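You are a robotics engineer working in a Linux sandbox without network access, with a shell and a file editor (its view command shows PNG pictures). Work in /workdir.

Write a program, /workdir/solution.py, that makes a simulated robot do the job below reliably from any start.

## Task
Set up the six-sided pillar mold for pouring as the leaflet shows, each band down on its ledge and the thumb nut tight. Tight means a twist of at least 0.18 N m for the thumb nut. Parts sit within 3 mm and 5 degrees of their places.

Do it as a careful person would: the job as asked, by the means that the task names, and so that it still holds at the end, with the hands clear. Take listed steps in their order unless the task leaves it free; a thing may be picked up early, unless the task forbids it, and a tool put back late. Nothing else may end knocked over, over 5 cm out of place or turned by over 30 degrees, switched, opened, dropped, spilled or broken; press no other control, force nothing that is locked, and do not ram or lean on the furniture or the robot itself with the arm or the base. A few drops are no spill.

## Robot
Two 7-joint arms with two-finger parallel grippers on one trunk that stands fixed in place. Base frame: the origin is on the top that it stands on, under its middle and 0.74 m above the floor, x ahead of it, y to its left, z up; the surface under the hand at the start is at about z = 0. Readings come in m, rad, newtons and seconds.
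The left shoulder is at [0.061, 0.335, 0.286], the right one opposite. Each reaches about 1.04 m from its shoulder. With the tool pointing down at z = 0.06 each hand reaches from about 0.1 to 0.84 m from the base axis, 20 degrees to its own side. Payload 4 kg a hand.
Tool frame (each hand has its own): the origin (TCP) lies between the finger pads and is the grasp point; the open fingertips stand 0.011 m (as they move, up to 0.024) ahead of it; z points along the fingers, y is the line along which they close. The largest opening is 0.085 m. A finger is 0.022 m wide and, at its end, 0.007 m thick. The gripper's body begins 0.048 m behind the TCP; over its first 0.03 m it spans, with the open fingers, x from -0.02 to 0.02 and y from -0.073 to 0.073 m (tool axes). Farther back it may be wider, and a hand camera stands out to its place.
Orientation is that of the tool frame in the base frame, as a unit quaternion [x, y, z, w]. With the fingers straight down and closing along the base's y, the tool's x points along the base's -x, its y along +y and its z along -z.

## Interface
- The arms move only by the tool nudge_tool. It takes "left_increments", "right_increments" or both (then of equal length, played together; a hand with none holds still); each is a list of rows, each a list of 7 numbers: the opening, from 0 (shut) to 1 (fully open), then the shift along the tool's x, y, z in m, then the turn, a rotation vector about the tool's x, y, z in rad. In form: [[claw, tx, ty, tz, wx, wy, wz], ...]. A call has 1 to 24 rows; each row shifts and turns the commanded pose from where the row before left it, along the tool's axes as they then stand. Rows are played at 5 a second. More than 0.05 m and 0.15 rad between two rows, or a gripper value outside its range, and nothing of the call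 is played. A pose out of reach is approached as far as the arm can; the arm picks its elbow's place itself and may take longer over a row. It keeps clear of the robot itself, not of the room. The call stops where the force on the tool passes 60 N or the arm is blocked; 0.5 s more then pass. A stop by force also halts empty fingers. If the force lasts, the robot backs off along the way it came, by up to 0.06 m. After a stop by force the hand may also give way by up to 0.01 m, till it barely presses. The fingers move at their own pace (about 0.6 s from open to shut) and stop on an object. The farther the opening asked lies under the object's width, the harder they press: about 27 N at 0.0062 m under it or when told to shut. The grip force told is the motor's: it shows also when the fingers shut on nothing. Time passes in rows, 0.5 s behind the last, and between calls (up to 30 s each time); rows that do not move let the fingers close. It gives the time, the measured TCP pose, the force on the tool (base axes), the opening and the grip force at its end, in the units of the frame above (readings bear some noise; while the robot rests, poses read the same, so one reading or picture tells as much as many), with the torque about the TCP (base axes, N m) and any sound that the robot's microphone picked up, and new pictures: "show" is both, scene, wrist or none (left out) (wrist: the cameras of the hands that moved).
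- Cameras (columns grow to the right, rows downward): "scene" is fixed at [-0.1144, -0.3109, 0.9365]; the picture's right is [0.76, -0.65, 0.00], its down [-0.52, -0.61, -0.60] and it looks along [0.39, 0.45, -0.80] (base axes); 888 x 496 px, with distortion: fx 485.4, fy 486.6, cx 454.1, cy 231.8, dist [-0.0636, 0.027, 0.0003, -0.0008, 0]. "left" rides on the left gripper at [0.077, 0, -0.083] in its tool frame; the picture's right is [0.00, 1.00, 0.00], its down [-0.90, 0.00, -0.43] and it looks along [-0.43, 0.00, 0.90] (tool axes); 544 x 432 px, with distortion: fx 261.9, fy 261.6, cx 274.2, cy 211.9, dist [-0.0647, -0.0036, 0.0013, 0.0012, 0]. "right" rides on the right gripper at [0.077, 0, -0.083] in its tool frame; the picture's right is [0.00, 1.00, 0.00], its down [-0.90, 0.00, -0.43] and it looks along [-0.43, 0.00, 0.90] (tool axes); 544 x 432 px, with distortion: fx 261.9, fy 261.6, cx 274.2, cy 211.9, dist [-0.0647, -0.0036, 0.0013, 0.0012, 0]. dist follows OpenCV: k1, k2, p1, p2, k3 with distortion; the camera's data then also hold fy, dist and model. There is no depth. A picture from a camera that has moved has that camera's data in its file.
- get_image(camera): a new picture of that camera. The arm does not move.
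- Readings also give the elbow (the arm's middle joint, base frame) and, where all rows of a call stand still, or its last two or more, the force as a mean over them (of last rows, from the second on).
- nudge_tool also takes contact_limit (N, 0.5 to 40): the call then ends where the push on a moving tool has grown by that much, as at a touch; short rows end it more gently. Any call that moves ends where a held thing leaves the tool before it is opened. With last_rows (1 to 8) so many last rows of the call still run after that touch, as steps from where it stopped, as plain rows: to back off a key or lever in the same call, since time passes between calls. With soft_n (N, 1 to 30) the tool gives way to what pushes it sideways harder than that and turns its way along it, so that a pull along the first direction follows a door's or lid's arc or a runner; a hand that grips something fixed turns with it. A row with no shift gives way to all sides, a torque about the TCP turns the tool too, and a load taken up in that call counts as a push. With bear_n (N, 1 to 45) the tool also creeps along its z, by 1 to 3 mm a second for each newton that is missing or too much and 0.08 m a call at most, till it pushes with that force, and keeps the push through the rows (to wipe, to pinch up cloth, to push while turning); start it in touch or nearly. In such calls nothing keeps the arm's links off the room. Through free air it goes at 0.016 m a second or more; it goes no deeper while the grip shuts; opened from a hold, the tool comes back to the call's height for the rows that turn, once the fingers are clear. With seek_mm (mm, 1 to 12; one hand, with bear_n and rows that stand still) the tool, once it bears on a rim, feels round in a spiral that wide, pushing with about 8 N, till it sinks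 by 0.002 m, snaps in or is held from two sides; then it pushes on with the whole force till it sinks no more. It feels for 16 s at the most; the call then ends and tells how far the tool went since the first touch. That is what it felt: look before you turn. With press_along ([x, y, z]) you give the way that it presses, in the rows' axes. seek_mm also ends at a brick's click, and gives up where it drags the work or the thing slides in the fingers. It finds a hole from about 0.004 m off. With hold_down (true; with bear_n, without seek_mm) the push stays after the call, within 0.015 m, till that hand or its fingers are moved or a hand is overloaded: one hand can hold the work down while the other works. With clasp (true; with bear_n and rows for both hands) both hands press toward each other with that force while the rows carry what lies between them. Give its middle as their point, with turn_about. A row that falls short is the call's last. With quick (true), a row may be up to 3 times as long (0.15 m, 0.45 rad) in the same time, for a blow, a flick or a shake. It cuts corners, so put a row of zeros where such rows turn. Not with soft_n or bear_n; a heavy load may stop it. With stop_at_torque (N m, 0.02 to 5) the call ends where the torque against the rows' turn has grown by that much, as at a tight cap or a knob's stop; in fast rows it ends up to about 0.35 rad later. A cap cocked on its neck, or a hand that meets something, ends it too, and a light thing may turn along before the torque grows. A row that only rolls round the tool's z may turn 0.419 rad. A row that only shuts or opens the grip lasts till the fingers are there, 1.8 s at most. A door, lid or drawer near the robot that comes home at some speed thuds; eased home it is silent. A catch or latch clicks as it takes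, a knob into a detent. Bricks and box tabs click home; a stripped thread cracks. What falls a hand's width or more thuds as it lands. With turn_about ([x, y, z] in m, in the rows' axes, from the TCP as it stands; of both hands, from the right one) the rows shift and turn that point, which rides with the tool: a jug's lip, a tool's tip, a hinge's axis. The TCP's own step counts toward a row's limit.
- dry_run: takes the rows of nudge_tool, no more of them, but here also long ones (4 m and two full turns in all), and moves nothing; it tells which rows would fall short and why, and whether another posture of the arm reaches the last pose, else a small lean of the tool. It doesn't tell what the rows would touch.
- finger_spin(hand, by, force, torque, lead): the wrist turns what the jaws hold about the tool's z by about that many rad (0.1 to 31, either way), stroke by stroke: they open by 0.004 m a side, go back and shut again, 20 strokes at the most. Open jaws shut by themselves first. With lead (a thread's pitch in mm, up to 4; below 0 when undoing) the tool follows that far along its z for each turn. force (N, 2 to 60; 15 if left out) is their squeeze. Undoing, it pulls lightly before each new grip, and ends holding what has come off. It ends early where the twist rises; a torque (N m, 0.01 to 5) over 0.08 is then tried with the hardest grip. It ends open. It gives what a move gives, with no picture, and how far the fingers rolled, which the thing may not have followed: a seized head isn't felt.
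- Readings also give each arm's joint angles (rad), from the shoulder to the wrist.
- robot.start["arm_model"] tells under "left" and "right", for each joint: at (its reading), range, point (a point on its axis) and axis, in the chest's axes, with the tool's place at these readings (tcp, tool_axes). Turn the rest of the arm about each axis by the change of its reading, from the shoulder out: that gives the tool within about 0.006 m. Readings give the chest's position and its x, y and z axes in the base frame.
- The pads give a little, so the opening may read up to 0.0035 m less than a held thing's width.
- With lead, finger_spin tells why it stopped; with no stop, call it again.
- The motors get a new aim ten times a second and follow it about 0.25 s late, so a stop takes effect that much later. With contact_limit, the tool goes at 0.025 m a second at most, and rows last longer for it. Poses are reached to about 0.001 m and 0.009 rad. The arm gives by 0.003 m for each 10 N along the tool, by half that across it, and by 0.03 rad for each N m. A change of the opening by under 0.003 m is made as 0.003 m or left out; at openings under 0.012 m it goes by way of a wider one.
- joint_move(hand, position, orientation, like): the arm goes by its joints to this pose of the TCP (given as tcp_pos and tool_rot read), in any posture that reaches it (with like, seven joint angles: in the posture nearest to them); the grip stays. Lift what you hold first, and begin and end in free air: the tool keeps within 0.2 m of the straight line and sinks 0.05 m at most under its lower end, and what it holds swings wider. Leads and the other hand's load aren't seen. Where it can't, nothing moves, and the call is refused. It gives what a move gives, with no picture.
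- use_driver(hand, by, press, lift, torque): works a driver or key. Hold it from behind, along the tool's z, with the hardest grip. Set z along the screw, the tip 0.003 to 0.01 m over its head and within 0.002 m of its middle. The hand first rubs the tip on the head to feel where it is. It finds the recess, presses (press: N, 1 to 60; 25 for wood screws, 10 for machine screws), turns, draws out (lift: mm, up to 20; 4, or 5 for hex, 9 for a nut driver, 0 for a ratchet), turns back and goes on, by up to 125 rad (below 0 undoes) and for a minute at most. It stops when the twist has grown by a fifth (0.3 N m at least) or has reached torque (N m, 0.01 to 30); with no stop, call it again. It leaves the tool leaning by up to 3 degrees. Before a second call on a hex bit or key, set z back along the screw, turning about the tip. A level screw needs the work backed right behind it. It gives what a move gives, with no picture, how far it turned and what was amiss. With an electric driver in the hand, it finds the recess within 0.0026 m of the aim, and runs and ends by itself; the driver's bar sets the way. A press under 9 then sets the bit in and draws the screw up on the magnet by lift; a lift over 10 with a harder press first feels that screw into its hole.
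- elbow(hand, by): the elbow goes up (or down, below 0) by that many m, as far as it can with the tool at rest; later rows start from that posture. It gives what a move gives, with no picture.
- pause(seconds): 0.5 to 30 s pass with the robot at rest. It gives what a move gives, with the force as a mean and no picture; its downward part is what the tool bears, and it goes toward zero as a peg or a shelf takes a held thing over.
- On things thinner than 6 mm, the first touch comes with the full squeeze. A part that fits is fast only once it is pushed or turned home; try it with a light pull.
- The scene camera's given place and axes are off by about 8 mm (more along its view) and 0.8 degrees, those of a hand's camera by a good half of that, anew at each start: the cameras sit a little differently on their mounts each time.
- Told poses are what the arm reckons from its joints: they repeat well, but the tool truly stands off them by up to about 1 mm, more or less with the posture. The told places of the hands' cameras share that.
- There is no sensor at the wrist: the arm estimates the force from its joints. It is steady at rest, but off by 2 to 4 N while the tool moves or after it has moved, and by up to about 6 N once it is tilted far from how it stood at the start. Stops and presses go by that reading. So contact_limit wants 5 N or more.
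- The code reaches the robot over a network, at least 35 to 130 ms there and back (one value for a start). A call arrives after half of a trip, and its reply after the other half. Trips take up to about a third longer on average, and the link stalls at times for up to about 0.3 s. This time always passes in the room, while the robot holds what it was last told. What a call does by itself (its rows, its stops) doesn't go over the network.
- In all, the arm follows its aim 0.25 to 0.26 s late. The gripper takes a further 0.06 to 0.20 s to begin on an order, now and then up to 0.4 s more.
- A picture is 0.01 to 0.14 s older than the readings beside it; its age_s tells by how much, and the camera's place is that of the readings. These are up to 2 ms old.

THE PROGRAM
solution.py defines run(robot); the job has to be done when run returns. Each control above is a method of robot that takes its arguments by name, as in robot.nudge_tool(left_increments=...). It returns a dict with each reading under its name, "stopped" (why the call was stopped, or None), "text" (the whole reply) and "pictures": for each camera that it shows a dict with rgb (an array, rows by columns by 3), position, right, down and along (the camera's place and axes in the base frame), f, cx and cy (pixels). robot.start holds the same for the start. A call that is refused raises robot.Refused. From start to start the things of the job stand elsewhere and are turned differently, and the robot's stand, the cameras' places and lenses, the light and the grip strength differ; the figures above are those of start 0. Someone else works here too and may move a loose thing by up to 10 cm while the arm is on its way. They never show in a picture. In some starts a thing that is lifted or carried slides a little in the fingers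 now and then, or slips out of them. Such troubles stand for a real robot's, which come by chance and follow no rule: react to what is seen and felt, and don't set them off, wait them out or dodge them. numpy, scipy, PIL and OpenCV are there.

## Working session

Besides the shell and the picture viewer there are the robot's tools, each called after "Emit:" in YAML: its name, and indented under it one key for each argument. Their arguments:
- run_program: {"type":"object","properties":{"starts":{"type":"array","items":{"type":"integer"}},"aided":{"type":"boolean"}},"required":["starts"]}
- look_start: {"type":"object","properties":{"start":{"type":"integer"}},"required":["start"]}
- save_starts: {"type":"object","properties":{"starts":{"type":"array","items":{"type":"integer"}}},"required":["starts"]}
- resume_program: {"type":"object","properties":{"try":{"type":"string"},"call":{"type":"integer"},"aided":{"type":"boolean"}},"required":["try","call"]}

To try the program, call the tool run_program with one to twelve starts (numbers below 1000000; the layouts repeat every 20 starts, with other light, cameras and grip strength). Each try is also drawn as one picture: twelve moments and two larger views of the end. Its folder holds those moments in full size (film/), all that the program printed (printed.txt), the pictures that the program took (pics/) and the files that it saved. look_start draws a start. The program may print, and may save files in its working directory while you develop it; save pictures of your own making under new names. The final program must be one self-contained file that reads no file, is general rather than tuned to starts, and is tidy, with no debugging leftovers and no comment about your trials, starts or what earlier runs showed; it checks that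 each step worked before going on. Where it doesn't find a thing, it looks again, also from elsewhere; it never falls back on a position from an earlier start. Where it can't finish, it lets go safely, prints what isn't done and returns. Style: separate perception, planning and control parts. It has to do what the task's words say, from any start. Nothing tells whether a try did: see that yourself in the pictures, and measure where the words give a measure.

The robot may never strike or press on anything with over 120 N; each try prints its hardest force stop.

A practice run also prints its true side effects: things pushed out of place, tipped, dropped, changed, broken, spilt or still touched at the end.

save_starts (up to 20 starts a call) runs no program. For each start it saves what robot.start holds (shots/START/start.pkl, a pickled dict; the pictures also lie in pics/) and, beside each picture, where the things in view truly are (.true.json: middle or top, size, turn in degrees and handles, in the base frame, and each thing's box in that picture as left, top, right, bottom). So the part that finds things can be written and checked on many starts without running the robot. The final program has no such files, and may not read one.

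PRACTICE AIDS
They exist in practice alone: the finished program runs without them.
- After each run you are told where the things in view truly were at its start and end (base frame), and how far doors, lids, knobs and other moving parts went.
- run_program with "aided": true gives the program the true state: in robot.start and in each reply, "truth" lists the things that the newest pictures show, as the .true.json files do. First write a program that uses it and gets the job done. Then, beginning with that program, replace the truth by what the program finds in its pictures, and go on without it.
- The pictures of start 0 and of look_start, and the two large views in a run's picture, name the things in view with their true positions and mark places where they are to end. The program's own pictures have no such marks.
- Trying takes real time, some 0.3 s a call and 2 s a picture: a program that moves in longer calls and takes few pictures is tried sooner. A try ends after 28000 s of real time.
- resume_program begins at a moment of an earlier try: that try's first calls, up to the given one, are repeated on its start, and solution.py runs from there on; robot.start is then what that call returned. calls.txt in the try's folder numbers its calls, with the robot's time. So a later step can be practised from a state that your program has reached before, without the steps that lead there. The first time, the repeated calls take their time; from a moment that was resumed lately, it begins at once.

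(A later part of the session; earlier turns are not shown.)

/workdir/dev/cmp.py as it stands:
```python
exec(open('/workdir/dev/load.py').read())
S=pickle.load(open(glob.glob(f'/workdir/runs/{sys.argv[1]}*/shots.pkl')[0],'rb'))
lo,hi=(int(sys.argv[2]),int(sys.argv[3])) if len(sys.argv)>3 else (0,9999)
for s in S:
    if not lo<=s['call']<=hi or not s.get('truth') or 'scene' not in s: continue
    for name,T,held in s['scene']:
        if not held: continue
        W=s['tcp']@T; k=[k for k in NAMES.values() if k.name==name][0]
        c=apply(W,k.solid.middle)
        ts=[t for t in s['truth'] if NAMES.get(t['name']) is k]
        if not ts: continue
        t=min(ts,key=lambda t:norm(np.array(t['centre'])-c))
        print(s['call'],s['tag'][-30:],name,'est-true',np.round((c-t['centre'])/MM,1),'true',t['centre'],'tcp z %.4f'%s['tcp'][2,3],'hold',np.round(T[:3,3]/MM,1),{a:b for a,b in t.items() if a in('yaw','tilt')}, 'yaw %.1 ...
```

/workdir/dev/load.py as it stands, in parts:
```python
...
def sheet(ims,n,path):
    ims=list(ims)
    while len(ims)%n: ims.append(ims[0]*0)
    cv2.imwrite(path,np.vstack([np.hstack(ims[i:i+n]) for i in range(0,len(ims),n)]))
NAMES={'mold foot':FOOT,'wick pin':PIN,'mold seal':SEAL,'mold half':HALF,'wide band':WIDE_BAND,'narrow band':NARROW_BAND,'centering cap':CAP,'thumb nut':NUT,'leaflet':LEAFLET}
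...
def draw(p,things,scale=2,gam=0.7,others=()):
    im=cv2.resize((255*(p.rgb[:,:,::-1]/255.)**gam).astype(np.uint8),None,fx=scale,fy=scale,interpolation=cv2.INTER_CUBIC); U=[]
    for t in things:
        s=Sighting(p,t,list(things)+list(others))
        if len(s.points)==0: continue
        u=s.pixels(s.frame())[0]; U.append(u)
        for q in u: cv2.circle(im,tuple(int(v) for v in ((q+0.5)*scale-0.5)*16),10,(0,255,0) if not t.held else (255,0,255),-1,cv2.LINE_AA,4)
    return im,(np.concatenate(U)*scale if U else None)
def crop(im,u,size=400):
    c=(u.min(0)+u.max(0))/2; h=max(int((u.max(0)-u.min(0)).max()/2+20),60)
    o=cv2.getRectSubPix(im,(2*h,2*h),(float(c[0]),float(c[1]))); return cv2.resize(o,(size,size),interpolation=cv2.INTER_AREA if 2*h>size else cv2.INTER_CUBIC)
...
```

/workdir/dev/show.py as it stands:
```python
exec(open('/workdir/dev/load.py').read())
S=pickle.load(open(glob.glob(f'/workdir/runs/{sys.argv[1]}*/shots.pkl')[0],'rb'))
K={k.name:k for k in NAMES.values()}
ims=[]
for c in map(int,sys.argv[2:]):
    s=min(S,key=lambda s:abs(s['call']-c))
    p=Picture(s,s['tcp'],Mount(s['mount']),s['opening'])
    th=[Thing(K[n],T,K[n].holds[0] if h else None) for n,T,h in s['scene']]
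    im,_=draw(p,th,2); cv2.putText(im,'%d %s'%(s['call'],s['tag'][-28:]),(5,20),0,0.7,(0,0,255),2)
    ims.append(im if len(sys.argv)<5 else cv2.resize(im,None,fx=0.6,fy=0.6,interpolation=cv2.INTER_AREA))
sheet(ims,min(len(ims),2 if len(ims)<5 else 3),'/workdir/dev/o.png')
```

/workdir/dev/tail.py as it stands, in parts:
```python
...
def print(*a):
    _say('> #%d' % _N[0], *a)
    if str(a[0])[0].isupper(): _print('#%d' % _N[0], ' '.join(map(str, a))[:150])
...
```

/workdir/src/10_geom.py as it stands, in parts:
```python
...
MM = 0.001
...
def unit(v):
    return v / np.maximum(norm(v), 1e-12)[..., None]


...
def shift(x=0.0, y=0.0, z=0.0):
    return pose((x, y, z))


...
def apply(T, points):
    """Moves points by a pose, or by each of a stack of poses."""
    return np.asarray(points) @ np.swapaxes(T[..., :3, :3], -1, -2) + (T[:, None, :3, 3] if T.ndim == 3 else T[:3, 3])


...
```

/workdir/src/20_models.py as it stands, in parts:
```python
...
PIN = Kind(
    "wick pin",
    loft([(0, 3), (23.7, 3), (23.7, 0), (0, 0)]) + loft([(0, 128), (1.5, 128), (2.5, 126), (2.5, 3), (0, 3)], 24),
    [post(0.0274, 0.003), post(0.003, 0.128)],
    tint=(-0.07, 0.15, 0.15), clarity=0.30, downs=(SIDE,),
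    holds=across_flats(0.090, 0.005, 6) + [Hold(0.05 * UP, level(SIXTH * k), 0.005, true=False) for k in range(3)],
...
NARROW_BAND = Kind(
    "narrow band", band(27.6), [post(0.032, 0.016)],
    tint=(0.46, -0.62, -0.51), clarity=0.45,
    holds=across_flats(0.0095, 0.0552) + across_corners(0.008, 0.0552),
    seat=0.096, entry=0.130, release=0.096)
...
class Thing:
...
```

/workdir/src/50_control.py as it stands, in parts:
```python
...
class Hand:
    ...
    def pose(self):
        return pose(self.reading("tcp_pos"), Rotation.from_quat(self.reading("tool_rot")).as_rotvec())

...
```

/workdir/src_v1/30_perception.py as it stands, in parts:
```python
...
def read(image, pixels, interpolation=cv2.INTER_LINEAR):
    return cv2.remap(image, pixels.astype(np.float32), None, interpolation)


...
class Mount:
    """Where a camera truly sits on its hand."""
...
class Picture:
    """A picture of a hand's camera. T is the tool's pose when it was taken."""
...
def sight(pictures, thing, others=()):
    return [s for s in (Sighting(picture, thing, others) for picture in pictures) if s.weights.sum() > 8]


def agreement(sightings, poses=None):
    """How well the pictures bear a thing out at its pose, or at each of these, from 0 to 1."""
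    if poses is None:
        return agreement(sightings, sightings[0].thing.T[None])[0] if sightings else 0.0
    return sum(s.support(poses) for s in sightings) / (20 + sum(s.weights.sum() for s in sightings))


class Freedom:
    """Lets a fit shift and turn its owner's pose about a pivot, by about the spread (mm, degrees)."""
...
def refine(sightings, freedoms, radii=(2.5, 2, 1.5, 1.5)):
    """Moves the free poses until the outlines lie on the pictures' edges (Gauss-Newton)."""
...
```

```bash
cd /workdir; cut -c1-190 runs/024_start129/log.txt | sed -n 1,200p | grep -v "feel left" | head -130
```

```text
   #55 grasp ('right', 'wick pin', 4, array([103.,   0.,  -0.]), array([0.211, 0.071, 0.107]))
   #58 track wick pin True [213.   71.1] 41.9 agr 0.57
   #60 track wick pin True [212.6  70.8] 42.9 agr 0.57
   #60 track wick pin True [212.7  70.9] 43.0 agr 0.60
   #70 load wick pin True agr 0.45 open 0.0049 drift [0. 0. 0.] [0. 0. 0.]
   #72 load wick pin True agr 0.62 open 0.0049 drift [-5.9 -0.5 13.6] [ 0.4 -6.1  2.7]
   #72 track foot True [362.1  -3.5] 14.8 agr 0.69
   #76 load wick pin True agr 0.68 open 0.0049 drift [-6.2 -0.4 13.6] [ 0.6 -6.1  4.1]
   #76 track foot True [362.6  -3.5] 14.6 agr 0.68
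> #82 The wick pin stopped 5.6 mm high.
   #85 load wick pin True agr 0.69 open 0.0043 drift [-4.3 -0.6 14.2] [ 0.9 -5.2  5.2]
   #85 track foot True [362.6  -3.5] 14.9 agr 0.65
> #91 The wick pin stopped 5.2 mm high.
   #94 load wick pin True agr 0.65 open 0.0049 drift [-3.4 -0.1 14.5] [ 0.8 -4.4  6.8]
   #94 track foot True [362.2  -3.4] 14.8 agr 0.64
   #106 track foot True [362.3  -3.3] 14.8 agr 0.63
> #106 wick pin: [ 0.6 -0.1  0.8] mm, [ 0.3 -0.1 -0.9] degrees
   #106 grasp ('left', 'seal', 0, array([-34.,  -0.,  -0.]), array([ 0.226, -0.042,  0.029]))
   #109 track seal True [225.9 -41.7] 25.9 agr 0.70
   #111 track seal True [225.1 -41.5] 25.7 agr 0.69
   #111 track seal True [225.2 -41.5] 26.0 agr 0.73
   #123 load seal True agr 0.48 open 0.0351 drift [0. 0. 0.] [0. 0. 0.]
   #125 load seal True agr 0.50 open 0.0351 drift [-0. -0. -0.] [ 0.2 -0.3 -0.2]
   #125 track foot True [361.   -4.2] 14.7 agr 0.59
   #131 load seal True agr 0.53 open 0.0351 drift [-0.1 -0.   0.1] [ 0.2 -0.2 -0.3]
   #131 track foot True [360.9  -4.2] 14.8 agr 0.62
> #136 The seal stopped 6.8 mm high.
   #139 load seal True agr 0.51 open 0.0351 drift [-0. -0. -0.] [ 0.2 -0.4 -0.2]
   #139 track foot True [360.8  -4.2] 14.8 agr 0.61
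> #144 The seal stopped 7.4 mm high.
   #147 load seal True agr 0.51 open 0.0351 drift [-0.  -0.  -0.1] [ 0.4 -0.7 -0.1]
   #147 track foot True [361.1  -4.2] 14.9 agr 0.61
> #152 The seal stopped 6.8 mm high.
   #155 load seal True agr 0.51 open 0.0351 drift [-0.  -0.  -0.1] [ 0.4 -0.8 -0.2]
   #155 track foot True [360.9  -4. ] 14.7 agr 0.58
   #165 track foot True [362.3  -3. ] 14.7 agr 0.49
> #171 seal push: 3.0 mm left [ 1.5 -2.1  9.9]
   #177 track foot True [361.2  -3.7] 14.8 agr 0.49
> #184 seal push: 2.4 mm left [0.3 0.4 8.8]
> #185 seal bear: -0.9 mm left [-1.3  3.8 23.4]
   #191 track foot True [361.1  -3.9] 14.6 agr 0.63
> #191 seal: [-0.3  0.8 -0.4] mm, [0.6 0.6 0.7] degrees
   #191 grasp ('left', 'mold half', 0, array([7., 0., 0.]), array([0.456, 0.247, 0.118]))
   #193 track mold half True [458.4 223.7] 6.5 agr 0.54
   #195 track mold half True [457.8 223.7] 6.0 agr 0.53
   #195 track mold half True [458.  223.7] 6.3 agr 0.55
   #207 load mold half True agr 0.45 open 0.0027 drift [0. 0. 0.] [0. 0. 0.]
   #209 load mold half True agr 0.55 open 0.0027 drift [ 0.1 -0.1 -0.6] [ 0.1 -0.1 -0.1]
   #209 track foot True [361.5  -3.8] 14.7 agr 0.64
   #215 load mold half True agr 0.50 open 0.0027 drift [ 0.4 -0.1 -1. ] [ 0.1 -0.1 -0.2]
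   #215 track foot True [361.3  -4.1] 14.8 agr 0.61
   #228 track foot True [361.1  -4.2] 14.8 agr 0.50
> #228 mold half: [ 0.3  0.6 -0.3] mm, [ 0.2 -0.3  0.4] degrees
   #228 grasp ('right', 'mold half', 0, array([41., -0., -0.]), array([0.192, 0.163, 0.118]))
   #232 track mold half True [179.2 179.9] -139.0 agr 0.52
   #234 track mold half True [178.8 180. ] -139.0 agr 0.52
   #234 track mold half True [179. 180.] -138.8 agr 0.54
   #246 load mold half True agr 0.54 open 0.0027 drift [0. 0. 0.] [0. 0. 0.]
   #248 load mold half True agr 0.50 open 0.0027 drift [ 0.5 -0.1 -0.4] [0.  0.1 0.1]
   #248 track foot True [362.2  -3.7] 14.6 agr 0.61
   #251 load mold half True agr 0.49 open 0.0027 drift [ 0.3  0.1 -1.1] [-0.1 -0.1 -0.2]
   #251 track foot True [362.2  -3.5] 14.7 agr 0.61
   #264 track foot True [362.   -3.5] 14.7 agr 0.49
> #264 mold half: [0.2 0.5 0.8] mm, [ 0.2 -0.  -0.2] degrees
   #264 grasp ('left', 'wide band', 0, array([-52.,  -8.,   0.]), array([ 0.256, -0.375,  0.024]))
   #270 track wide band True [ 256.2 -375.4] 7.7 agr 0.80
   #272 track wide band False [ 256.2 -375.4] 7.7 agr -0.04
> #272 Setback: the wide band does not show between the fingers.
   #273 grasp ('left', 'wide band', 0, array([-52.,  -8.,   0.]), array([ 0.255, -0.374,  0.024]))
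   #275 grasp ('right', 'wide band', 1, array([11.,  0.,  0.]), array([ 0.313, -0.361,  0.023]))
   #280 track wide band True [ 314.1 -361.8] 10.9 agr 0.80
   #282 track wide band True [ 313.4 -361.9] 10.8 agr 0.81
   #282 track wide band True [ 313.4 -362. ] 10.7 agr 0.83
   #294 load wide band True agr 0.74 open 0.0591 drift [0. 0. 0.] [0. 0. 0.]
   #296 load wide band True agr 0.76 open 0.0591 drift [ 1.5  0.3 -2.9] [-0.6  0.1 -0.5]
   #296 track foot True [362.5  -3.4] 14.8 agr 0.65
   #302 load wide band True agr 0.76 open 0.0591 drift [ 1.3  0.2 -2.9] [-0.5 -0.2 -0.4]
   #302 track foot True [362.5  -3.3] 14.9 agr 0.66
   #313 track foot True [362.6  -3.4] 14.5 agr 0.64
> #313 wide band: [ 0.3  0.6 -0.4] mm, [ 1.  -0.2 -0.7] degrees
   #313 grasp ('left', 'narrow band', 2, array([-119.,    0.,    0.]), array([ 0.237, -0.213,  0.024]))
   #317 track narrow band True [ 236.7 -212.1] 0.9 agr 0.81
   #319 track narrow band True [ 236.9 -211.1] 1.4 agr 0.80
   #319 track narrow band True [ 236.9 -211.2] 1.4 agr 0.82
   #327 load narrow band True agr 0.73 open 0.0551 drift [0. 0. 0.] [0. 0. 0.]
   #328 nudge_tool stopped: stopped in row 24 (left hand): the held thing left the tool; the commanded pose is now the measured one [-0.6  1.7  2.7]
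> #328 Setback: the left hand was stopped: stopped in row 24 (left hand): the held thing left the tool; the commanded pose is now the measured one.
> #329 Setback: the narrow band is not in the hand.
   #334 track foot True [360.9  -4. ] 14.7 agr 0.57
   #343 found ['narrow band'] [('narrow band', array([ 0.459, -0.027,  0.008]), 0, np.float64(0.79))]
   #351 found ['narrow band'] [('narrow band', array([ 0.459, -0.026,  0.008]), 0, np.float64(0.79))]
   #351 grasp ('left', 'narrow band', 0, array([-37.,   0.,  -0.]), array([ 0.459, -0.026,  0.024]))
   #353 track narrow band True [459.2 -26.9] 22.8 agr 0.76
   #355 track narrow band True [459. -26.] 22.9 agr 0.77
   #355 track narrow band True [458.9 -26.2] 22.9 agr 0.79
   #364 load narrow band True agr 0.70 open 0.0551 drift [0. 0. 0.] [0. 0. 0.]
   #366 load narrow band True agr 0.63 open 0.0551 drift [-0.4 -0.1  0.9] [-0.1  0.2  0. ]
   #366 track foot True [361.1  -3.6] 14.7 agr 0.60
   #372 load narrow band True agr 0.67 open 0.0551 drift [-0.6 -0.1  1.3] [-0.   0.2 -0. ]
   #372 track foot True [361.   -3.6] 14.8 agr 0.62
   #383 track foot True [360.9  -3.9] 14.6 agr 0.59
> #383 narrow band: [ 0.  -0.5 -0.1] mm, [-0.1  0.1 -0. ] degrees
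   #383 grasp ('right', 'centering cap', 0, array([-35.,  -0.,  -0.]), array([ 0.398, -0.365,  0.024]))
   #387 track centering cap True [ 398.3 -364.6] 24.5 agr 0.56
   #389 track centering cap True [ 397.6 -364.7] 24.4 agr 0.55
   #389 track centering cap True [ 397.7 -364.7] 24.5 agr 0.56
   #401 load centering cap True agr 0.56 open 0.0559 drift [0. 0. 0.] [0. 0. 0.]
   #403 load centering cap True agr 0.45 open 0.0559 drift [0. 0. 0.] [0.  0.1 0.1]
   #403 track foot True [363.   -3.2] 14.8 agr 0.61
   #406 load centering cap True agr 0.43 open 0.0559 drift [0.  0.1 0. ] [0.  0.1 0.1]
   #406 track foot True [362.7  -3.5] 14.8 agr 0.60
   #417 track foot True [361.9  -3.4] 14.9 agr 0.59
> #417 centering cap: [0.4 0.1 1.5] mm, [ 0.1 -0.1  0.1] degrees
   #417 grasp ('left', 'thumb nut', 3, array([26., -0., -0.]), array([ 0.361, -0.227,  0.03 ]))
   #420 track thumb nut True [ 359.3 -225.8] -3.1 agr 0.71
   #422 track thumb nut True [ 358.9 -226.3] -4.4 agr 0.72
   #422 track thumb nut True [ 358.9 -226.2] -7.3 agr 0.78
   #434 load thumb nut True agr 0.68 open 0.0275 drift [0. 0. 0.] [0. 0. 0.]
   #436 load thumb nut True agr 0.64 open 0.0275 drift [ 0.   0.1 -0. ] [-0.2  0.1 -0. ]
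   #436 track foot True [361.1  -4.2] 14.9 agr 0.59
   #439 load thumb nut True agr 0.64 open 0.0275 drift [ 0.5  0.1 -0.5] [-0.3  0.6 -0.2]
   #439 track foot True [361.   -4.4] 15.1 agr 0.59
> #445 spin None 0.1684 0.0413
> #446 spin None 0.1689 0.0413
   #447 finger_spin stopped: the twist at the wrist rose to the torque asked for [0.9 1.3 3.5]
> #447 spin the twist at the wrist rose to the torque asked for 0.1691 0.0413
> #464 Twist on the nut: 0.33 N m. 0.20124999999999998 [0.509 0.299 0.219 0.039 0.499 0.579]
   #470 track foot True [360.8  -4.2] 14.7 agr 0.59
> #470 thumb nut: [-0.3 -0.6  0.6] mm, [-0.1 -0.  -1.4] degrees
> #471 The mold is set up.
```

View /workdir/runs/024_start129/film.png

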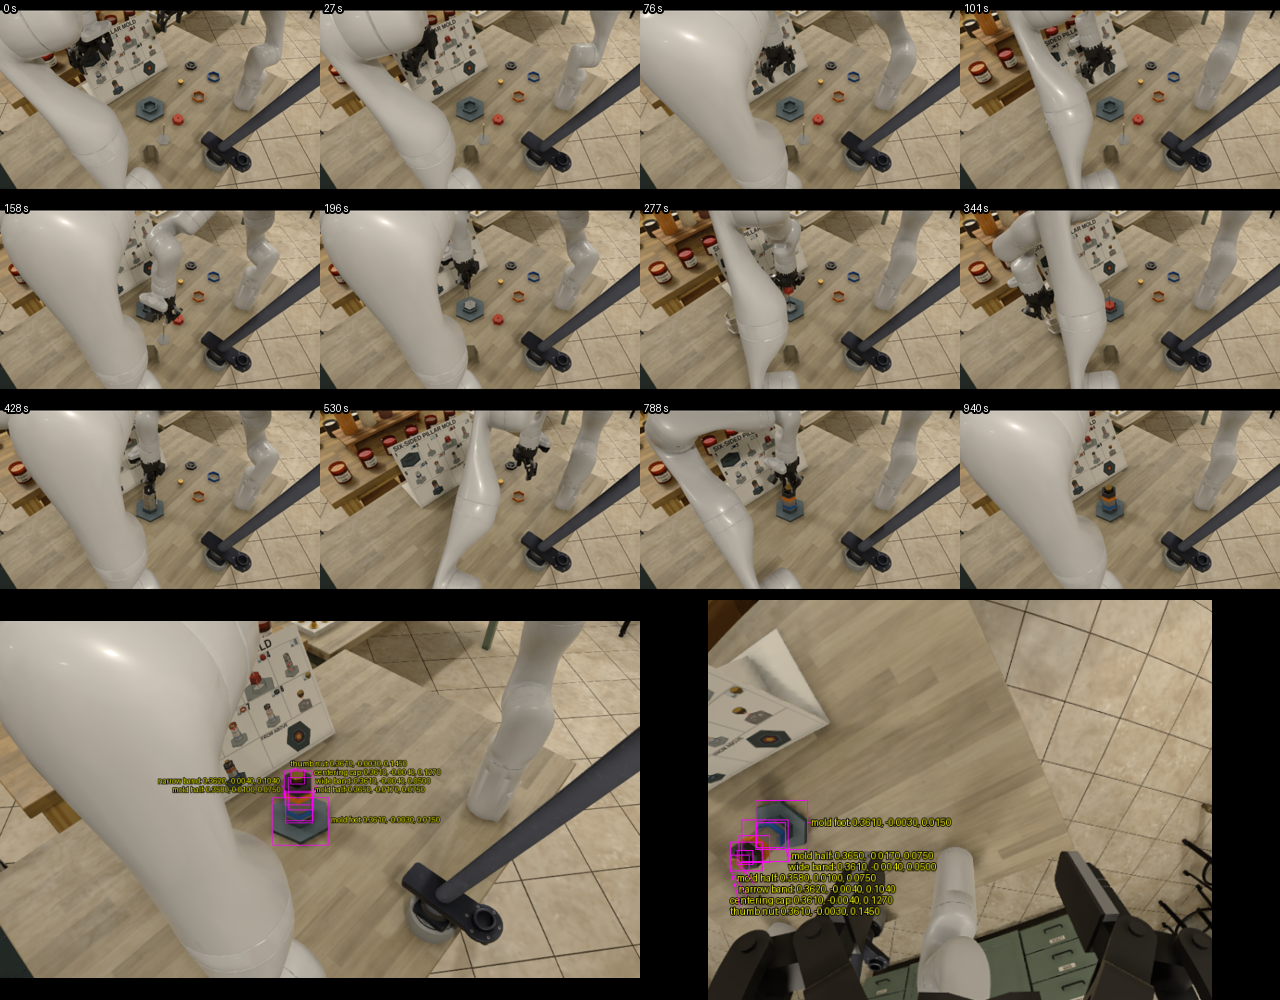

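```bash
cd /workdir; python dev/cmp.py 024_start129 60 160 | cut -c1-220; grep -n "feel left" runs/024_start129/log.txt | sed -n 1,22p; python dev/show.py 024_start129 70 72 131 155
```

```text
60 build_in next_move take look wick pin est-true [ 0.5 -0.2 61.1] true [0.212, 0.071, 0.064] tcp z 0.1679 hold [ -0.   -0.  106.8] {'yaw': 43.0, 'tilt': 0} yaw 41.7
70 next_move take check_load look wick pin est-true [ 1.5 -3.3 17.5] true [0.213, 0.072, 0.064] tcp z 0.1376 hold [  7.1   0.6 119.4] {'yaw': 37.0, 'tilt': 0} yaw 42.6
72 put_in aim check_load look wick pin est-true [-0.6 -1.1  4.5] true [0.363, -0.002, 0.092] tcp z 0.1646 hold [  1.2   0.1 133. ] {'yaw': -51.0, 'tilt': 9} yaw -48.0
76 put_in aim check_load look wick pin est-true [-0.7 -1.   4.8] true [0.362, -0.003, 0.096] tcp z 0.1697 hold [  0.9   0.2 133. ] {'yaw': -48.0, 'tilt': 3} yaw -46.9
85 put_in aim check_load look wick pin est-true [-1.1 -1.5  4.1] true [0.364, -0.002, 0.096] tcp z 0.1697 hold [  2.7  -0.  133.6] {'yaw': -48.0, 'tilt': 2} yaw -46.6
94 put_in aim check_load look wick pin est-true [-1.7 -1.3  4.1] true [0.365, -0.002, 0.097] tcp z 0.1709 hold [  3.6   0.5 133.8] {'yaw': -47.0, 'tilt': 3} yaw -46.4
111 build_in next_move take look seal est-true [ 0.4 -1.7 28.5] true [0.226, -0.041, 0.012] tcp z 0.0569 hold [ 0.7  0.  28.4] {'yaw': 86.0, 'tilt': 0} yaw 25.4
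123 next_move take check_load look seal est-true [-2.   1.  -2.3] true [0.226, -0.042, 0.041] tcp z 0.0585 hold [-3.3 -0.1 31.6] {'yaw': 85.0, 'tilt': 0} yaw 25.5
125 put_in aim check_load look seal est-true [-1.5 -0.1 -3.2] true [0.363, -0.004, 0.172] tcp z 0.1884 hold [-3.3 -0.1 31.5] {'yaw': 75.0, 'tilt': 11} yaw 15.4
131 put_in aim check_load look seal est-true [-0.9  0.1 -3.1] true [0.362, -0.005, 0.164] tcp z 0.1805 hold [-3.3 -0.1 31.6] {'yaw': 74.0, 'tilt': 11} yaw 15.0
139 put_in aim check_load look seal est-true [-0.8  0.5 -2.9] true [0.362, -0.006, 0.165] tcp z 0.1816 hold [-3.3 -0.1 31.5] {'yaw': 74.0, 'tilt': 11} yaw 14.9
147 put_in aim check_load look seal est-true [-1.1 -0.  -2.9] true [0.362, -0.005, 0.163] tcp z 0.1796 hold [-3.3 -0.1 31.5] {'yaw': 74.0, 'tilt': 11} yaw 14.7
155 put_in aim check_load look seal est-true [-0.7  0.4 -2.6] true [0.362, -0.005, 0.164] tcp z 0.1809 hold [-3.3 -0.1 31.5] {'yaw': 74.0, 'tilt': 12} yaw 14.7
5:   #63 feel left [ 0.9  0.1 -0.1] F [-0.6 -0.7  0.8]
9:   #75 feel left [-0.8 -0.4 -0.6] F [ 0.6 -0.6  0.7]
12:   #82 feel left [0.  0.8 7.6] F [-0.9 -0.1  1. ]
14:   #84 feel left [-0.4 -0.3 -0.2] F [ 0.2 -0.8 -2.2]
17:   #91 feel left [-0.5  0.2  7.2] F [ 1.   1.5 -0.6]
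19:   #93 feel left [0.6 0.6 0.4] F [ 0.5 -0.1 -2.8]
22:   #100 feel left [0.  0.7 6.7] F [0.1 0.  0.7]
29:   #116 feel left [ 0.3 -0.7 -1.2] F [-0.6  0.7  2.4]
33:   #130 feel left [-0.3 -0.4  0. ] F [-0.4 -0.8 -0.3]
36:   #136 feel left [ 0.8 -0.1  8.8] F [-2.7  0.5 15.3]
38:   #138 feel left [-0.3 -0.5  0.7] F [-1.6  1.   4.2]
41:   #144 feel left [ 1.1 -0.9  9.4] F [-1.6  4.1 20.9]
43:   #146 feel left [-0.1 -0.2 -0.7] F [0.8 1.1 3. ]
46:   #152 feel left [ 1.4 -0.8  8.7] F [-1.3  0.1  8.9]
48:   #154 feel left [-0.3  0.   0.6] F [-0.2  0.8  0.5]
51:   #160 feel left [0.  0.1 1.2] F [0.3 1.5 5. ]
63:   #200 feel left [-1.1 -0.7 -0.8] F [-0.5  0.9  2. ]
67:   #214 feel left [ 1.3 -0.1  0.3] F [-0.8  2.4  1.3]
70:   #220 feel left [-0.6  0.5 -1. ] F [0.2 0.4 1.7]
71:   #221 feel left [ 0.3 -0.2  0.6] F [-0.3 -1.   1.8]
72:   #222 feel left [0.6 0.1 3.3] F [0.  2.1 9.3]
79:   #239 feel left [0.4 0.5 0.7] F [-0.1 -0.3 -0.1]
```

View /workdir/dev/o.png

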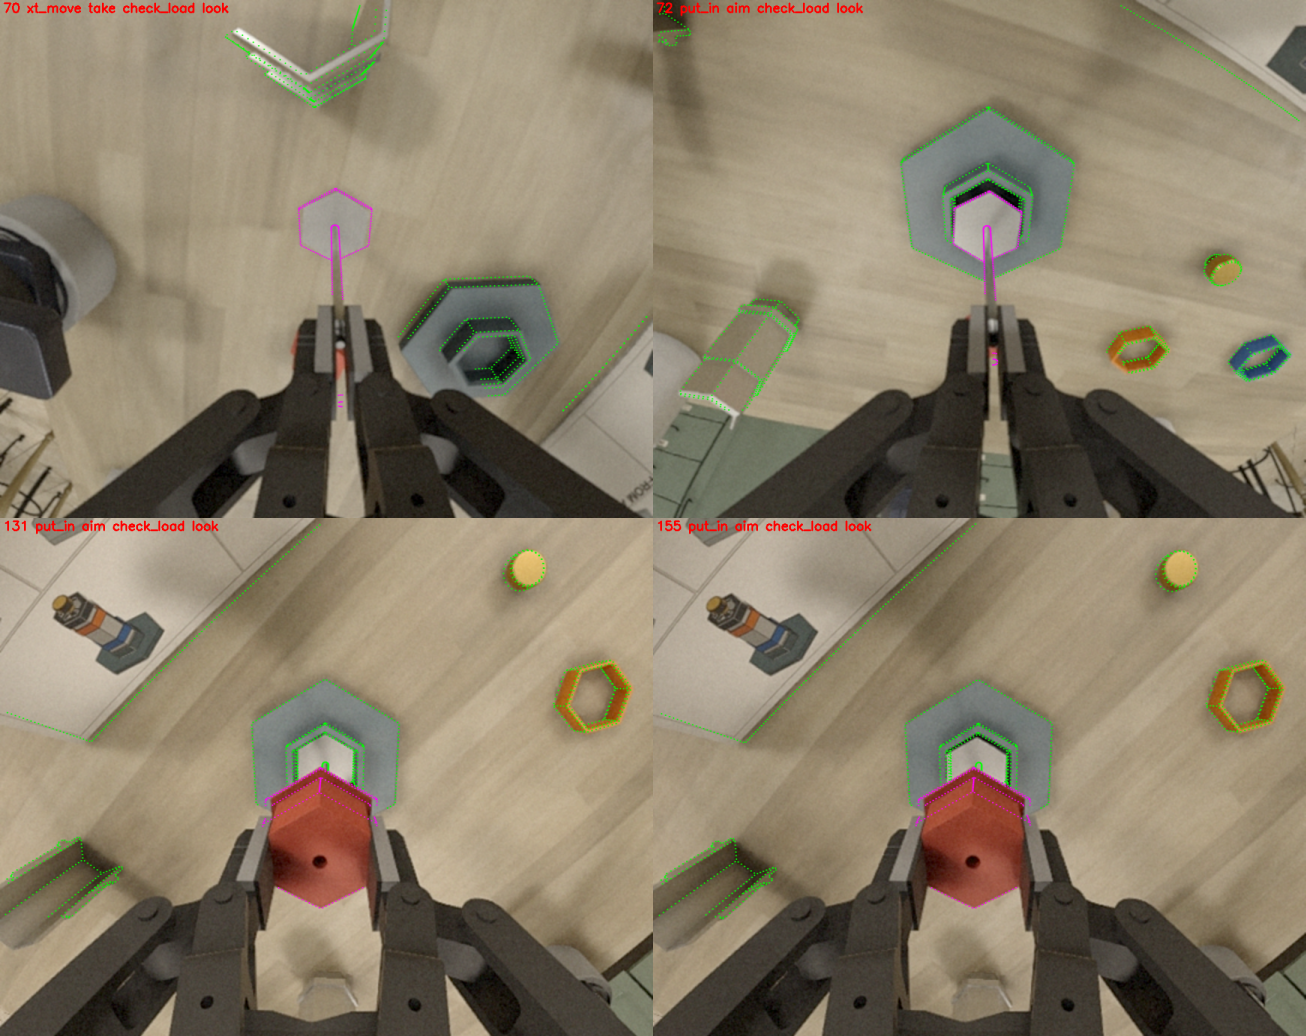

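```bash
cd /workdir; sed -n 60,73p runs/024_start129/calls.txt | cut -c1-260; grep -n "grip(" src_v1/50_control.py; grep -n "squeeze\|grip" src_v1/20_models.py; for r in 021_start120 021_start121 021_start125 021_start126 021_start127 021_start128 021_start129 021_start130; do python dev/cmp.py $r 60 170 | grep -v "take look" | grep "seal\|pin" | cut -c1-200 | awk '{$2="";$3="";$4="";$5="";print}' | sed -n '1p;3p;4p;6p'; grep "load seal" runs/$r/log.txt | head -1; done
```

```text
60 158.8 s nudge_tool
61 159.8 s nudge_tool
62 160.5 s nudge_tool
63 163.7 s nudge_tool
64 164.5 s nudge_tool
65 165.3 s nudge_tool
66 166.1 s nudge_tool
67 166.9 s nudge_tool
68 168.3 s nudge_tool
69 169.3 s nudge_tool
70 170.1 s nudge_tool
71 174.9 s nudge_tool
72 175.7 s nudge_tool
73 177.0 s nudge_tool
99:    def grip(self, opening):
154:                hand.grip(STRADDLE)
341:        hand.grip(kind.squeeze)
360:        hand.grip(let_go_opening(kind))
443:            hand.grip(STRADDLE)
466:        hand.grip(let_go_opening(NUT))
468:        hand.grip(NUT.squeeze)
482:        hand.grip(grasp.opening)
485:        hand.grip(grasp.opening)
23:    squeeze: float = 0.0        # the opening to ask for
66:    push=25.0, width=0.0412, squeeze=0.036, most_tilt=25 * DEG, holds=around(0.014, 3))
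68     wick pin est-true [-2.4 -0.3 -1.2] true [0.26, 0.389, 0.094] tcp z 0.1370 hold [ 12.1 0.1 107.5] {'yaw': -117.0, 'tilt': 0} yaw 3.0
76     wick pin est-true [-0.4 2.1 -0.8] true [0.355, 0.056, 0.102] tcp z 0.1449 hold [ 12.7 0.1 107. ] {'yaw': 157.0, 'tilt': 1} yaw -83.1
99     seal est-true [-0.2 -1.4 -0.8] true [0.364, 0.416, 0.042] tcp z 0.0590 hold [-0.8 0.3 29.8] {'yaw': -113.0, 'tilt': 0} yaw 7.1
107     seal est-true [-1.8 -0.4 -1.4] true [0.358, 0.057, 0.163] tcp z 0.1797 hold [-1.2 0.3 30.1] {'yaw': 157.0, 'tilt': 1} yaw -83.1
   #99 load seal True agr 0.57 open 0.0388 drift [0. 0. 0.] [0. 0. 0.]
70     wick pin est-true [-0.3 -0.8 0.5] true [0.383, -0.028, 0.094] tcp z 0.1368 hold [ -0.1 0.5 106.3] {'yaw': -15.0, 'tilt': 0} yaw 44.8
75     wick pin est-true [ 0.3 -0.3 1.2] true [0.242, 0.049, 0.101] tcp z 0.1434 hold [ 0.6 0.4 105.2] {'yaw': -91.0, 'tilt': 0} yaw -30.8
103     seal est-true [ 0.8 0. -0.7] true [0.053, 0.129, 0.042] tcp z 0.0586 hold [-5.1 0.3 29. ] {'yaw': -61.0, 'tilt': 0} yaw 58.4
109     seal est-true [-0.6 -1. -0.4] true [0.242, 0.049, 0.161] tcp z 0.1782 hold [-5.4 0.4 29.3] {'yaw': 149.0, 'tilt': 1} yaw -91.1
   #103 load seal True agr 0.72 open 0.0392 drift [0. 0. 0.] [0. 0. 0.]
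66     wick pin est-true [1.1 0.5 0. ] true [0.453, -0.039, 0.094] tcp z 0.1370 hold [ -0.4 -0. 107. ] {'yaw': 71.0, 'tilt': 0} yaw 10.9
71     wick pin est-true [-0.1 -0.5 -0.4] true [0.176, -0.157, 0.102] tcp z 0.1440 hold [ -0.2 0.1 106.4] {'yaw': 149.0, 'tilt': 0} yaw 89.2
98     seal est-true [-0.1 0.4 -0.6] true [0.343, 0.035, 0.042] tcp z 0.0586 hold [-0.6 0.3 29.2] {'yaw': -110.0, 'tilt': 0} yaw 10.1
106     seal est-true [ 1.4 -0. -0.6] true [0.175, -0.157, 0.162] tcp z 0.1789 hold [-0.8 0.3 29.5] {'yaw': 150.0, 'tilt': 1} yaw -90.6
   #98 load seal True agr 0.66 open 0.0393 drift [0. 0. 0.] [0. 0. 0.]
69     wick pin est-true [-1.2 1. -0.4] true [0.346, -0.171, 0.094] tcp z 0.1370 hold [ 0.2 0.1 107.4] {'yaw': 143.0, 'tilt': 0} yaw 23.6
76     wick pin est-true [-0.4 0.4 1. ] true [0.548, -0.173, 0.1] tcp z 0.1432 hold [ 0.8 0.1 106.2] {'yaw': 126.0, 'tilt': 0} yaw 6.6
104     seal est-true [ 1.7 -1.1 -1.2] true [0.376, 0.088, 0.042] tcp z 0.0591 hold [-0.6 0.2 30.3] {'yaw': -176.0, 'tilt': 0} yaw 4.2
111     seal est-true [-0.8 -1.3 -1. ] true [0.549, -0.172, 0.162] tcp z 0.1795 hold [-0.8 0.4 30.5] {'yaw': 126.0, 'tilt': 1} yaw -53.2
   #104 load seal True agr 0.62 open 0.0384 drift [0. 0. 0.] [0. 0. 0.]
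68     wick pin est-true [-0.4 -0.5 0.4] true [0.293, 0.341, 0.094] tcp z 0.1367 hold [-11.7 0.6 105.7] {'yaw': -87.0, 'tilt': 0} yaw 32.1
73     wick pin est-true [0.7 0.9 1.9] true [0.199, 0.221, 0.099] tcp z 0.1413 hold [-10.4 0.6 104. ] {'yaw': -52.0, 'tilt': 0} yaw 68.4
103     seal est-true [-0.1 -0.5 -0.6] true [0.275, 0.484, 0.042] tcp z 0.0583 hold [-0.4 0.5 28.9] {'yaw': -97.0, 'tilt': 0} yaw 23.0
110     seal est-true [-0.2 0. -0.1] true [0.2, 0.22, 0.161] tcp z 0.1779 hold [-0.5 0.3 29. ] {'yaw': -172.0, 'tilt': 0} yaw -52.0
   #103 load seal True agr 0.66 open 0.0393 drift [0. 0. 0.] [0. 0. 0.]
66     wick pin est-true [-0.1 1. -1.3] true [0.064, 0.14, 0.094] tcp z 0.1368 hold [ 12.8 0.1 107.4] {'yaw': -151.0, 'tilt': 0} yaw 29.3
72     wick pin est-true [-0.5 -0. -0.7] true [0.246, -0.096, 0.102] tcp z 0.1448 hold [ 13.3 0.2 106.7] {'yaw': -95.0, 'tilt': 0} yaw 85.2
101     seal est-true [-0.6 -0.1 -0.4] true [0.108, 0.035, 0.042] tcp z 0.0585 hold [ 0.6 0.2 29.1] {'yaw': 154.0, 'tilt': 0} yaw 33.3
107     seal est-true [-1.2 -0.3 -0.9] true [0.247, -0.094, 0.161] tcp z 0.1774 hold [ 0.2 0.4 29.5] {'yaw': 145.0, 'tilt': 1} yaw 25.6
   #101 load seal True agr 0.66 open 0.0396 drift [0. 0. 0.] [0. 0. 0.]
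69     wick pin est-true [ 1.4 0.6 -0.2] true [0.212, 0.071, 0.095] tcp z 0.1376 hold [ 0.1 0.4 106.8] {'yaw': 43.0, 'tilt': 0} yaw 42.6
75     wick pin est-true [ 1.4 -0.5 0.5] true [0.361, -0.003, 0.101] tcp z 0.1437 hold [ 0.7 0.4 106.2] {'yaw': -105.0, 'tilt': 0} yaw -105.2
100     seal est-true [-1.8 0.3 -0.2] true [0.227, -0.041, 0.042] tcp z 0.0592 hold [-1. -0.1 29.4] {'yaw': 86.0, 'tilt': 0} yaw 26.0
105     seal est-true [-1.4 0.7 -1.4] true [0.363, -0.005, 0.162] tcp z 0.1783 hold [-1.4 -0.2 29.7] {'yaw': 75.0, 'tilt': 1} yaw 15.0
   #100 load seal True agr 0.56 open 0.0389 drift [0. 0. 0.] [0. 0. 0.]
69     wick pin est-true [ 0.1 -0.6 0. ] true [0.436, 0.091, 0.094] tcp z 0.1369 hold [ -0. 0.2 106.9] {'yaw': 94.0, 'tilt': 0} yaw 33.6
77     wick pin est-true [-0.7 -0.8 1.2] true [0.19, -0.076, 0.1] tcp z 0.1425 hold [ 0.6 0.1 105.3] {'yaw': -25.0, 'tilt': 1} yaw -85.3
107     seal est-true [ 0.9 -1.4 -1.7] true [0.181, 0.15, 0.042] tcp z 0.0594 hold [-2.1 0.4 31.1] {'yaw': 29.0, 'tilt': 0} yaw 29.0
113     seal est-true [-1.3 0.4 -1.4] true [0.192, -0.077, 0.162] tcp z 0.1835 hold [-1.8 0.4 34.9] {'yaw': -85.0, 'tilt': 1} yaw -84.8
   #107 load seal True agr 0.66 open 0.0384 drift [0. 0. 0.] [0. 0. 0.]
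```

```bash
cd /workdir; export OMP_NUM_THREADS=1; cat > dev/t9.py <<'EOF'
exec(open('/workdir/dev/load.py').read())
S=pickle.load(open(glob.glob(f'/workdir/runs/024_start129/shots.pkl')[0],'rb'))
for c in (70,72,76,85,94):
    s=[s for s in S if s['call']==c][0]
    T=[T for n,T,h in s['scene'] if h][0]
    load=Thing(PIN,T,PIN.holds[0])
    p=Picture(s,s['tcp'],Mount(s['mount']),s['opening'],load)
    t=[t for t in s['truth'] if t['name']=='wick pin'][0]
    out=[]
    eye=p.mount.T[:3,3]
    for d in np.arange(-6,22,2):
        load.T=shift(*unit(T[:3,3]-eye)*d*MM)@T
        f=Freedom(load,(2,0.5,0.01,0.7,4,1.5),shift(*load.T[:3,3]))
        refine(sight([p],load),[f]); refine(sight([p],load),[f])
        out.append('%.0f:%.2f'%((apply(s['tcp'],load.middle)[2]-t['centre'][2])/MM,agreement(sight([p],load))))
    print(c,' '.join(out))
EOF
python dev/t9.py
```

```text
70 23:0.39 21:0.42 19:0.45 17:0.47 15:0.49 14:0.50 12:0.50 10:0.52 8:0.52 6:0.53 4:0.54 3:0.54 1:0.54 -1:0.52
72 10:0.60 8:0.62 6:0.63 4:0.64 3:0.65 1:0.66 -1:0.66 -3:0.63 -4:0.60 -6:0.57 -8:0.54 -10:0.53 -12:0.51 -13:0.50
76 10:0.63 9:0.66 7:0.67 5:0.68 3:0.68 1:0.68 -1:0.68 -3:0.68 -4:0.65 -6:0.61 -8:0.57 -10:0.56 -12:0.55 -14:0.54
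85 10:0.66 8:0.67 6:0.68 4:0.69 2:0.70 0:0.71 -1:0.69 -3:0.65 -5:0.64 -7:0.60 -9:0.58 -11:0.41 -12:0.38 -14:0.35
94 10:0.62 8:0.63 6:0.65 4:0.66 2:0.67 0:0.66 -1:0.65 -3:0.64 -5:0.60 -7:0.57 -9:0.54 -11:0.53 -13:0.51 -14:0.46
```

```bash
cd /workdir; grep -h "^> .*\(stopped\|Setback\)" runs/019*/log.txt runs/021_start12[0-8]/log.txt runs/021_start130/log.txt | cut -c1-150; python dev/cmp.py 024_start129 280 460 | cut -c1-200 | grep -v "take look"| awk '{$2="";$3="";$4="";$5="";print}'
```

```text
> #257 Setback: the narrow band does not show between the fingers.
> #315 Setback: the thumb nut does not show between the fingers.
> #320 Setback: the thumb nut does not show between the fingers.
> #325 Setback: the thumb nut does not show between the fingers.
> #330 Setback: the thumb nut does not show between the fingers.
> #335 Setback: the thumb nut does not show between the fingers.
> #340 Setback: the thumb nut does not show between the fingers.
> #345 Setback: the thumb nut does not show between the fingers.
> #119 The seal stopped 5.2 mm high.
> #156 Setback: the right hand was stopped: stopped in row 2 (right hand): the held thing left the tool; the commanded pose is now the measured one.
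> #144 Setback: there is no way to take the mold half.
> #268 Setback: the left hand has no free way.
294     wide band est-true [ 0.1 -0.9 -1.1] true [0.313, -0.362, 0.038] tcp z 0.0524 hold [-0.7 0.4 23.5] {'yaw': -109.0, 'tilt': 0} yaw 10.6
296     wide band est-true [2. 0. 1.5] true [0.361, -0.002, 0.165] tcp z 0.1791 hold [ 0.8 0.6 20.6] {'yaw': -45.0, 'tilt': 0} yaw 75.0
302     wide band est-true [1.5 0.7 1.8] true [0.361, -0.004, 0.143] tcp z 0.1574 hold [ 0.6 0.6 20.6] {'yaw': -45.0, 'tilt': 0} yaw 75.0
327     narrow band est-true [-0.2 -0.4 -0.7] true [0.237, -0.211, 0.038] tcp z 0.0534 hold [-0.1 0. 24.1] {'yaw': -119.0, 'tilt': 0} yaw 1.2
364     narrow band est-true [-0.8 -0.4 -0.8] true [0.459, -0.026, 0.038] tcp z 0.0539 hold [-0.4 -0. 24.7] {'yaw': 83.0, 'tilt': 180} yaw 23.1
366     narrow band est-true [-0.8 -0.7 -1.5] true [0.362, -0.003, 0.164] tcp z 0.1801 hold [-0.8 -0.1 25.6] {'yaw': 134.0, 'tilt': 180} yaw 74.4
372     narrow band est-true [-1.1 -0.7 -1.4] true [0.362, -0.003, 0.146] tcp z 0.1626 hold [-1. -0.1 26. ] {'yaw': 134.0, 'tilt': 179} yaw 74.5
401     centering cap est-true [ 0.4 -1.3 1.5] true [0.398, -0.364, 0.037] tcp z 0.0538 hold [ 1. 0.4 22.8] {'yaw': 25.0, 'tilt': 0} yaw 24.5
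403     centering cap est-true [ 0.9 -0.6 1.9] true [0.361, -0.003, 0.16] tcp z 0.1772 hold [ 1. 0.4 22.9] {'yaw': 75.0, 'tilt': 0} yaw 74.4
406     centering cap est-true [ 1.1 -0.7 1.6] true [0.362, -0.003, 0.155] tcp z 0.1719 hold [ 1. 0.5 22.8] {'yaw': 75.0, 'tilt': 0} yaw 74.9
434     thumb nut est-true [-1.2 -0.4 -0.5] true [0.36, -0.226, 0.04] tcp z 0.0591 hold [ 0.1 -0.1 29.6] {'yaw': 44.0, 'tilt': 0} yaw -7.5
436     thumb nut est-true [-0.3 0.2 -0.1] true [0.362, -0.004, 0.166] tcp z 0.1855 hold [ 0.1 -0. 29.6] {'yaw': -53.0, 'tilt': 0} yaw -105.0
439     thumb nut est-true [-0. -0.3 0.4] true [0.362, -0.005, 0.159] tcp z 0.1786 hold [ 0.6 0. 29.2] {'yaw': -53.0, 'tilt': 0} yaw -104.8
```

```bash
cd /workdir; export OMP_NUM_THREADS=1; cat > dev/t10.py <<'EOF'
exec(open('/workdir/dev/load.py').read())
S=pickle.load(open(glob.glob(f'/workdir/runs/024_start129/shots.pkl')[0],'rb'))
K={k.name:k for k in NAMES.values()}
ims=[]
for c in (317,319,327,347,351,355,364,366):
    s=min(S,key=lambda s:abs(s['call']-c))
    T,h=[(T,h) for n,T,h in s['scene'] if n=='narrow band'][0] if c not in(347,351) else ([T for n,T,h in [s for s in S if s['call']==355][0]['scene'] if n=='narrow band'][0],False)
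    t=Thing(NARROW_BAND,T,NARROW_BAND.holds[0] if h else None)
    p=Picture(s,s['tcp'],Mount(s['mount']),s['opening'],t if h else None)
    im=cv2.resize((255*(p.rgb[:,:,::-1]/255.)**0.7).astype(np.uint8),None,fx=2,fy=2,interpolation=cv2.INTER_CUBIC)
    _,u=draw(p,[t]); ims.append(crop(im,u,380)); cv2.putText(ims[-1],str(s['call']),(5,20),0,0.7,(0,0,255),2)
    out=[]
    for F in (np.eye(4),pose((0,0,0.016),(np.pi,0,0))):
        t.T=T@F
        for _ in range(2): refine(sight([p],t),[Freedom(t,(1,1,1,1,1,2))])
        out.append(round(float(agreement(sight([p],t))),3))
    print(s['call'],out)
sheet(ims,4,'/workdir/dev/o.png')
EOF
python dev/t10.py
```

```text
317 [0.795, 0.789]
319 [0.095, 0.107]
327 [0.741, 0.622]Traceback (most recent call last):
  File "/workdir/dev/t10.py", line 11, in <module>
    _,u=draw(p,[t]); ims.append(crop(im,u,380)); cv2.putText(ims[-1],str(s['call']),(5,20),0,0.7,(0,0,255),2)
                                ~~~~^^^^^^^^^^
  File "<string>", line 31, in crop
AttributeError: 'NoneType' object has no attribute 'min'
```

View /workdir/dev/o.png

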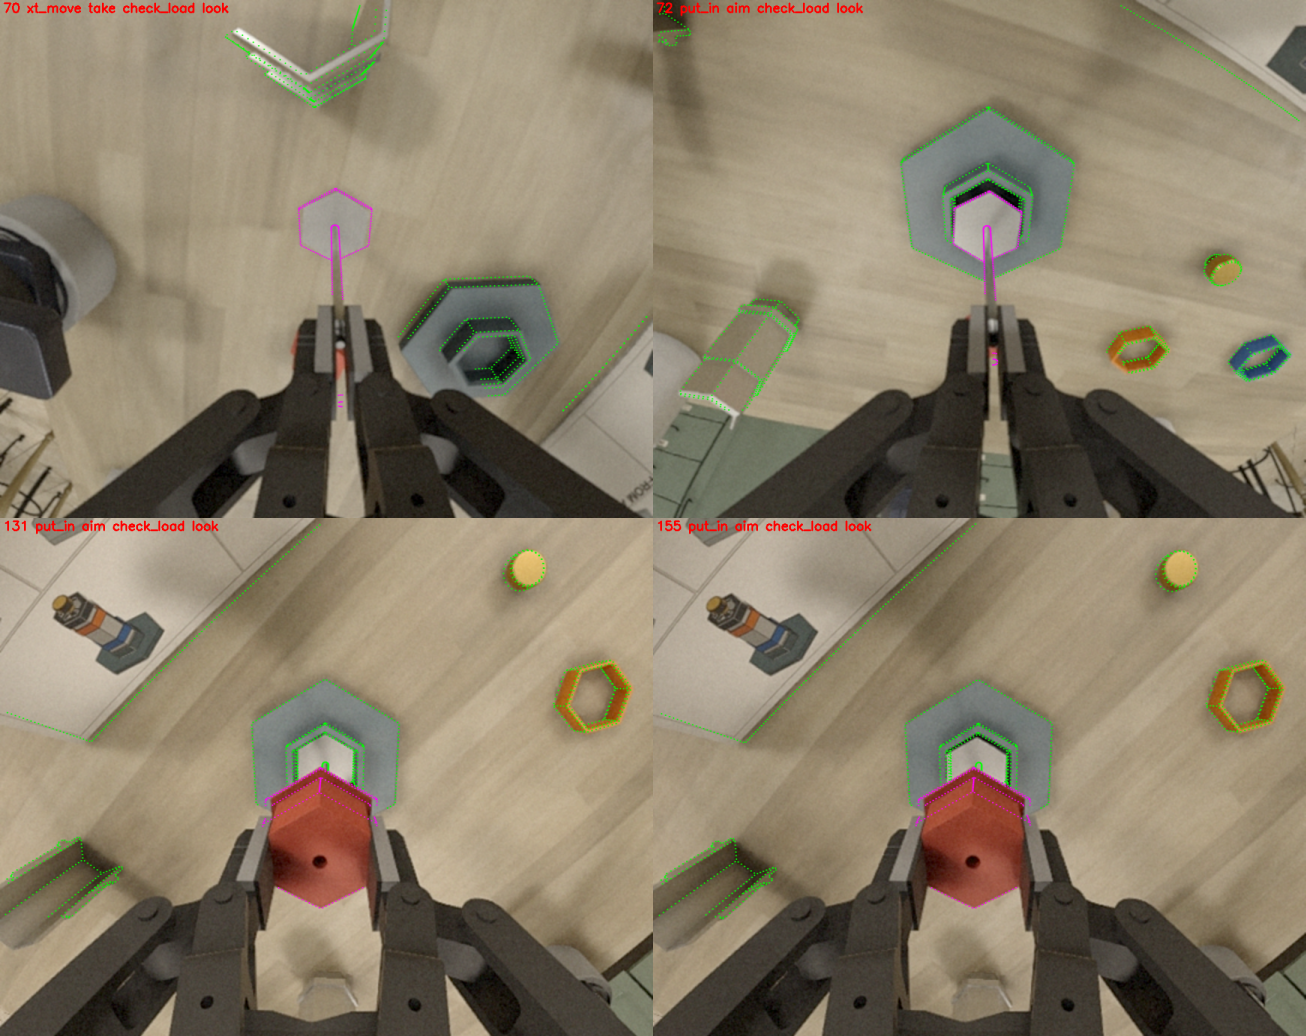

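```bash
cd /workdir; export OMP_NUM_THREADS=1; cat > dev/t10.py <<'EOF'
exec(open('/workdir/dev/load.py').read())
S=pickle.load(open(glob.glob(f'/workdir/runs/024_start129/shots.pkl')[0],'rb'))
ims=[]
def P(c): 
    s=min(S,key=lambda s:abs(s['call']-c)); return [(T,h) for n,T,h in s['scene'] if n=='narrow band'][0]
for c in (317,319,327,347,351,355,364,366):
    s=min(S,key=lambda s:abs(s['call']-c))
    T,h=P(317) if c<320 else P(353) if 330<c<360 else P(c)
    t=Thing(NARROW_BAND,T,NARROW_BAND.holds[0] if h else None)
    p=Picture(s,s['tcp'],Mount(s['mount']),s['opening'],t if h else None)
    im=cv2.resize((255*(p.rgb[:,:,::-1]/255.)**0.7).astype(np.uint8),None,fx=2,fy=2,interpolation=cv2.INTER_CUBIC)
    _,u=draw(p,[t]); ims.append(crop(im,u,330)); cv2.putText(ims[-1],str(s['call']),(5,20),0,0.7,(0,0,255),2)
    out=[]
    for F in (np.eye(4),pose((0,0,0.016),(np.pi,0,0))):
        t.T=T@F
        for _ in range(2): refine(sight([p],t),[Freedom(t,(1,1,1,1,1,2))])
        out.append(round(float(agreement(sight([p],t))),3))
    print(s['call'],out)
sheet(ims,4,'/workdir/dev/o.png')
EOF
python dev/t10.py
```

```text
317 [0.795, 0.789]
319 [0.789, 0.652]
327 [0.741, 0.622]
347 [0.748, 0.741]
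351 [0.752, 0.752]
355 [0.763, 0.645]
364 [0.718, 0.611]
366 [0.634, 0.469]
```

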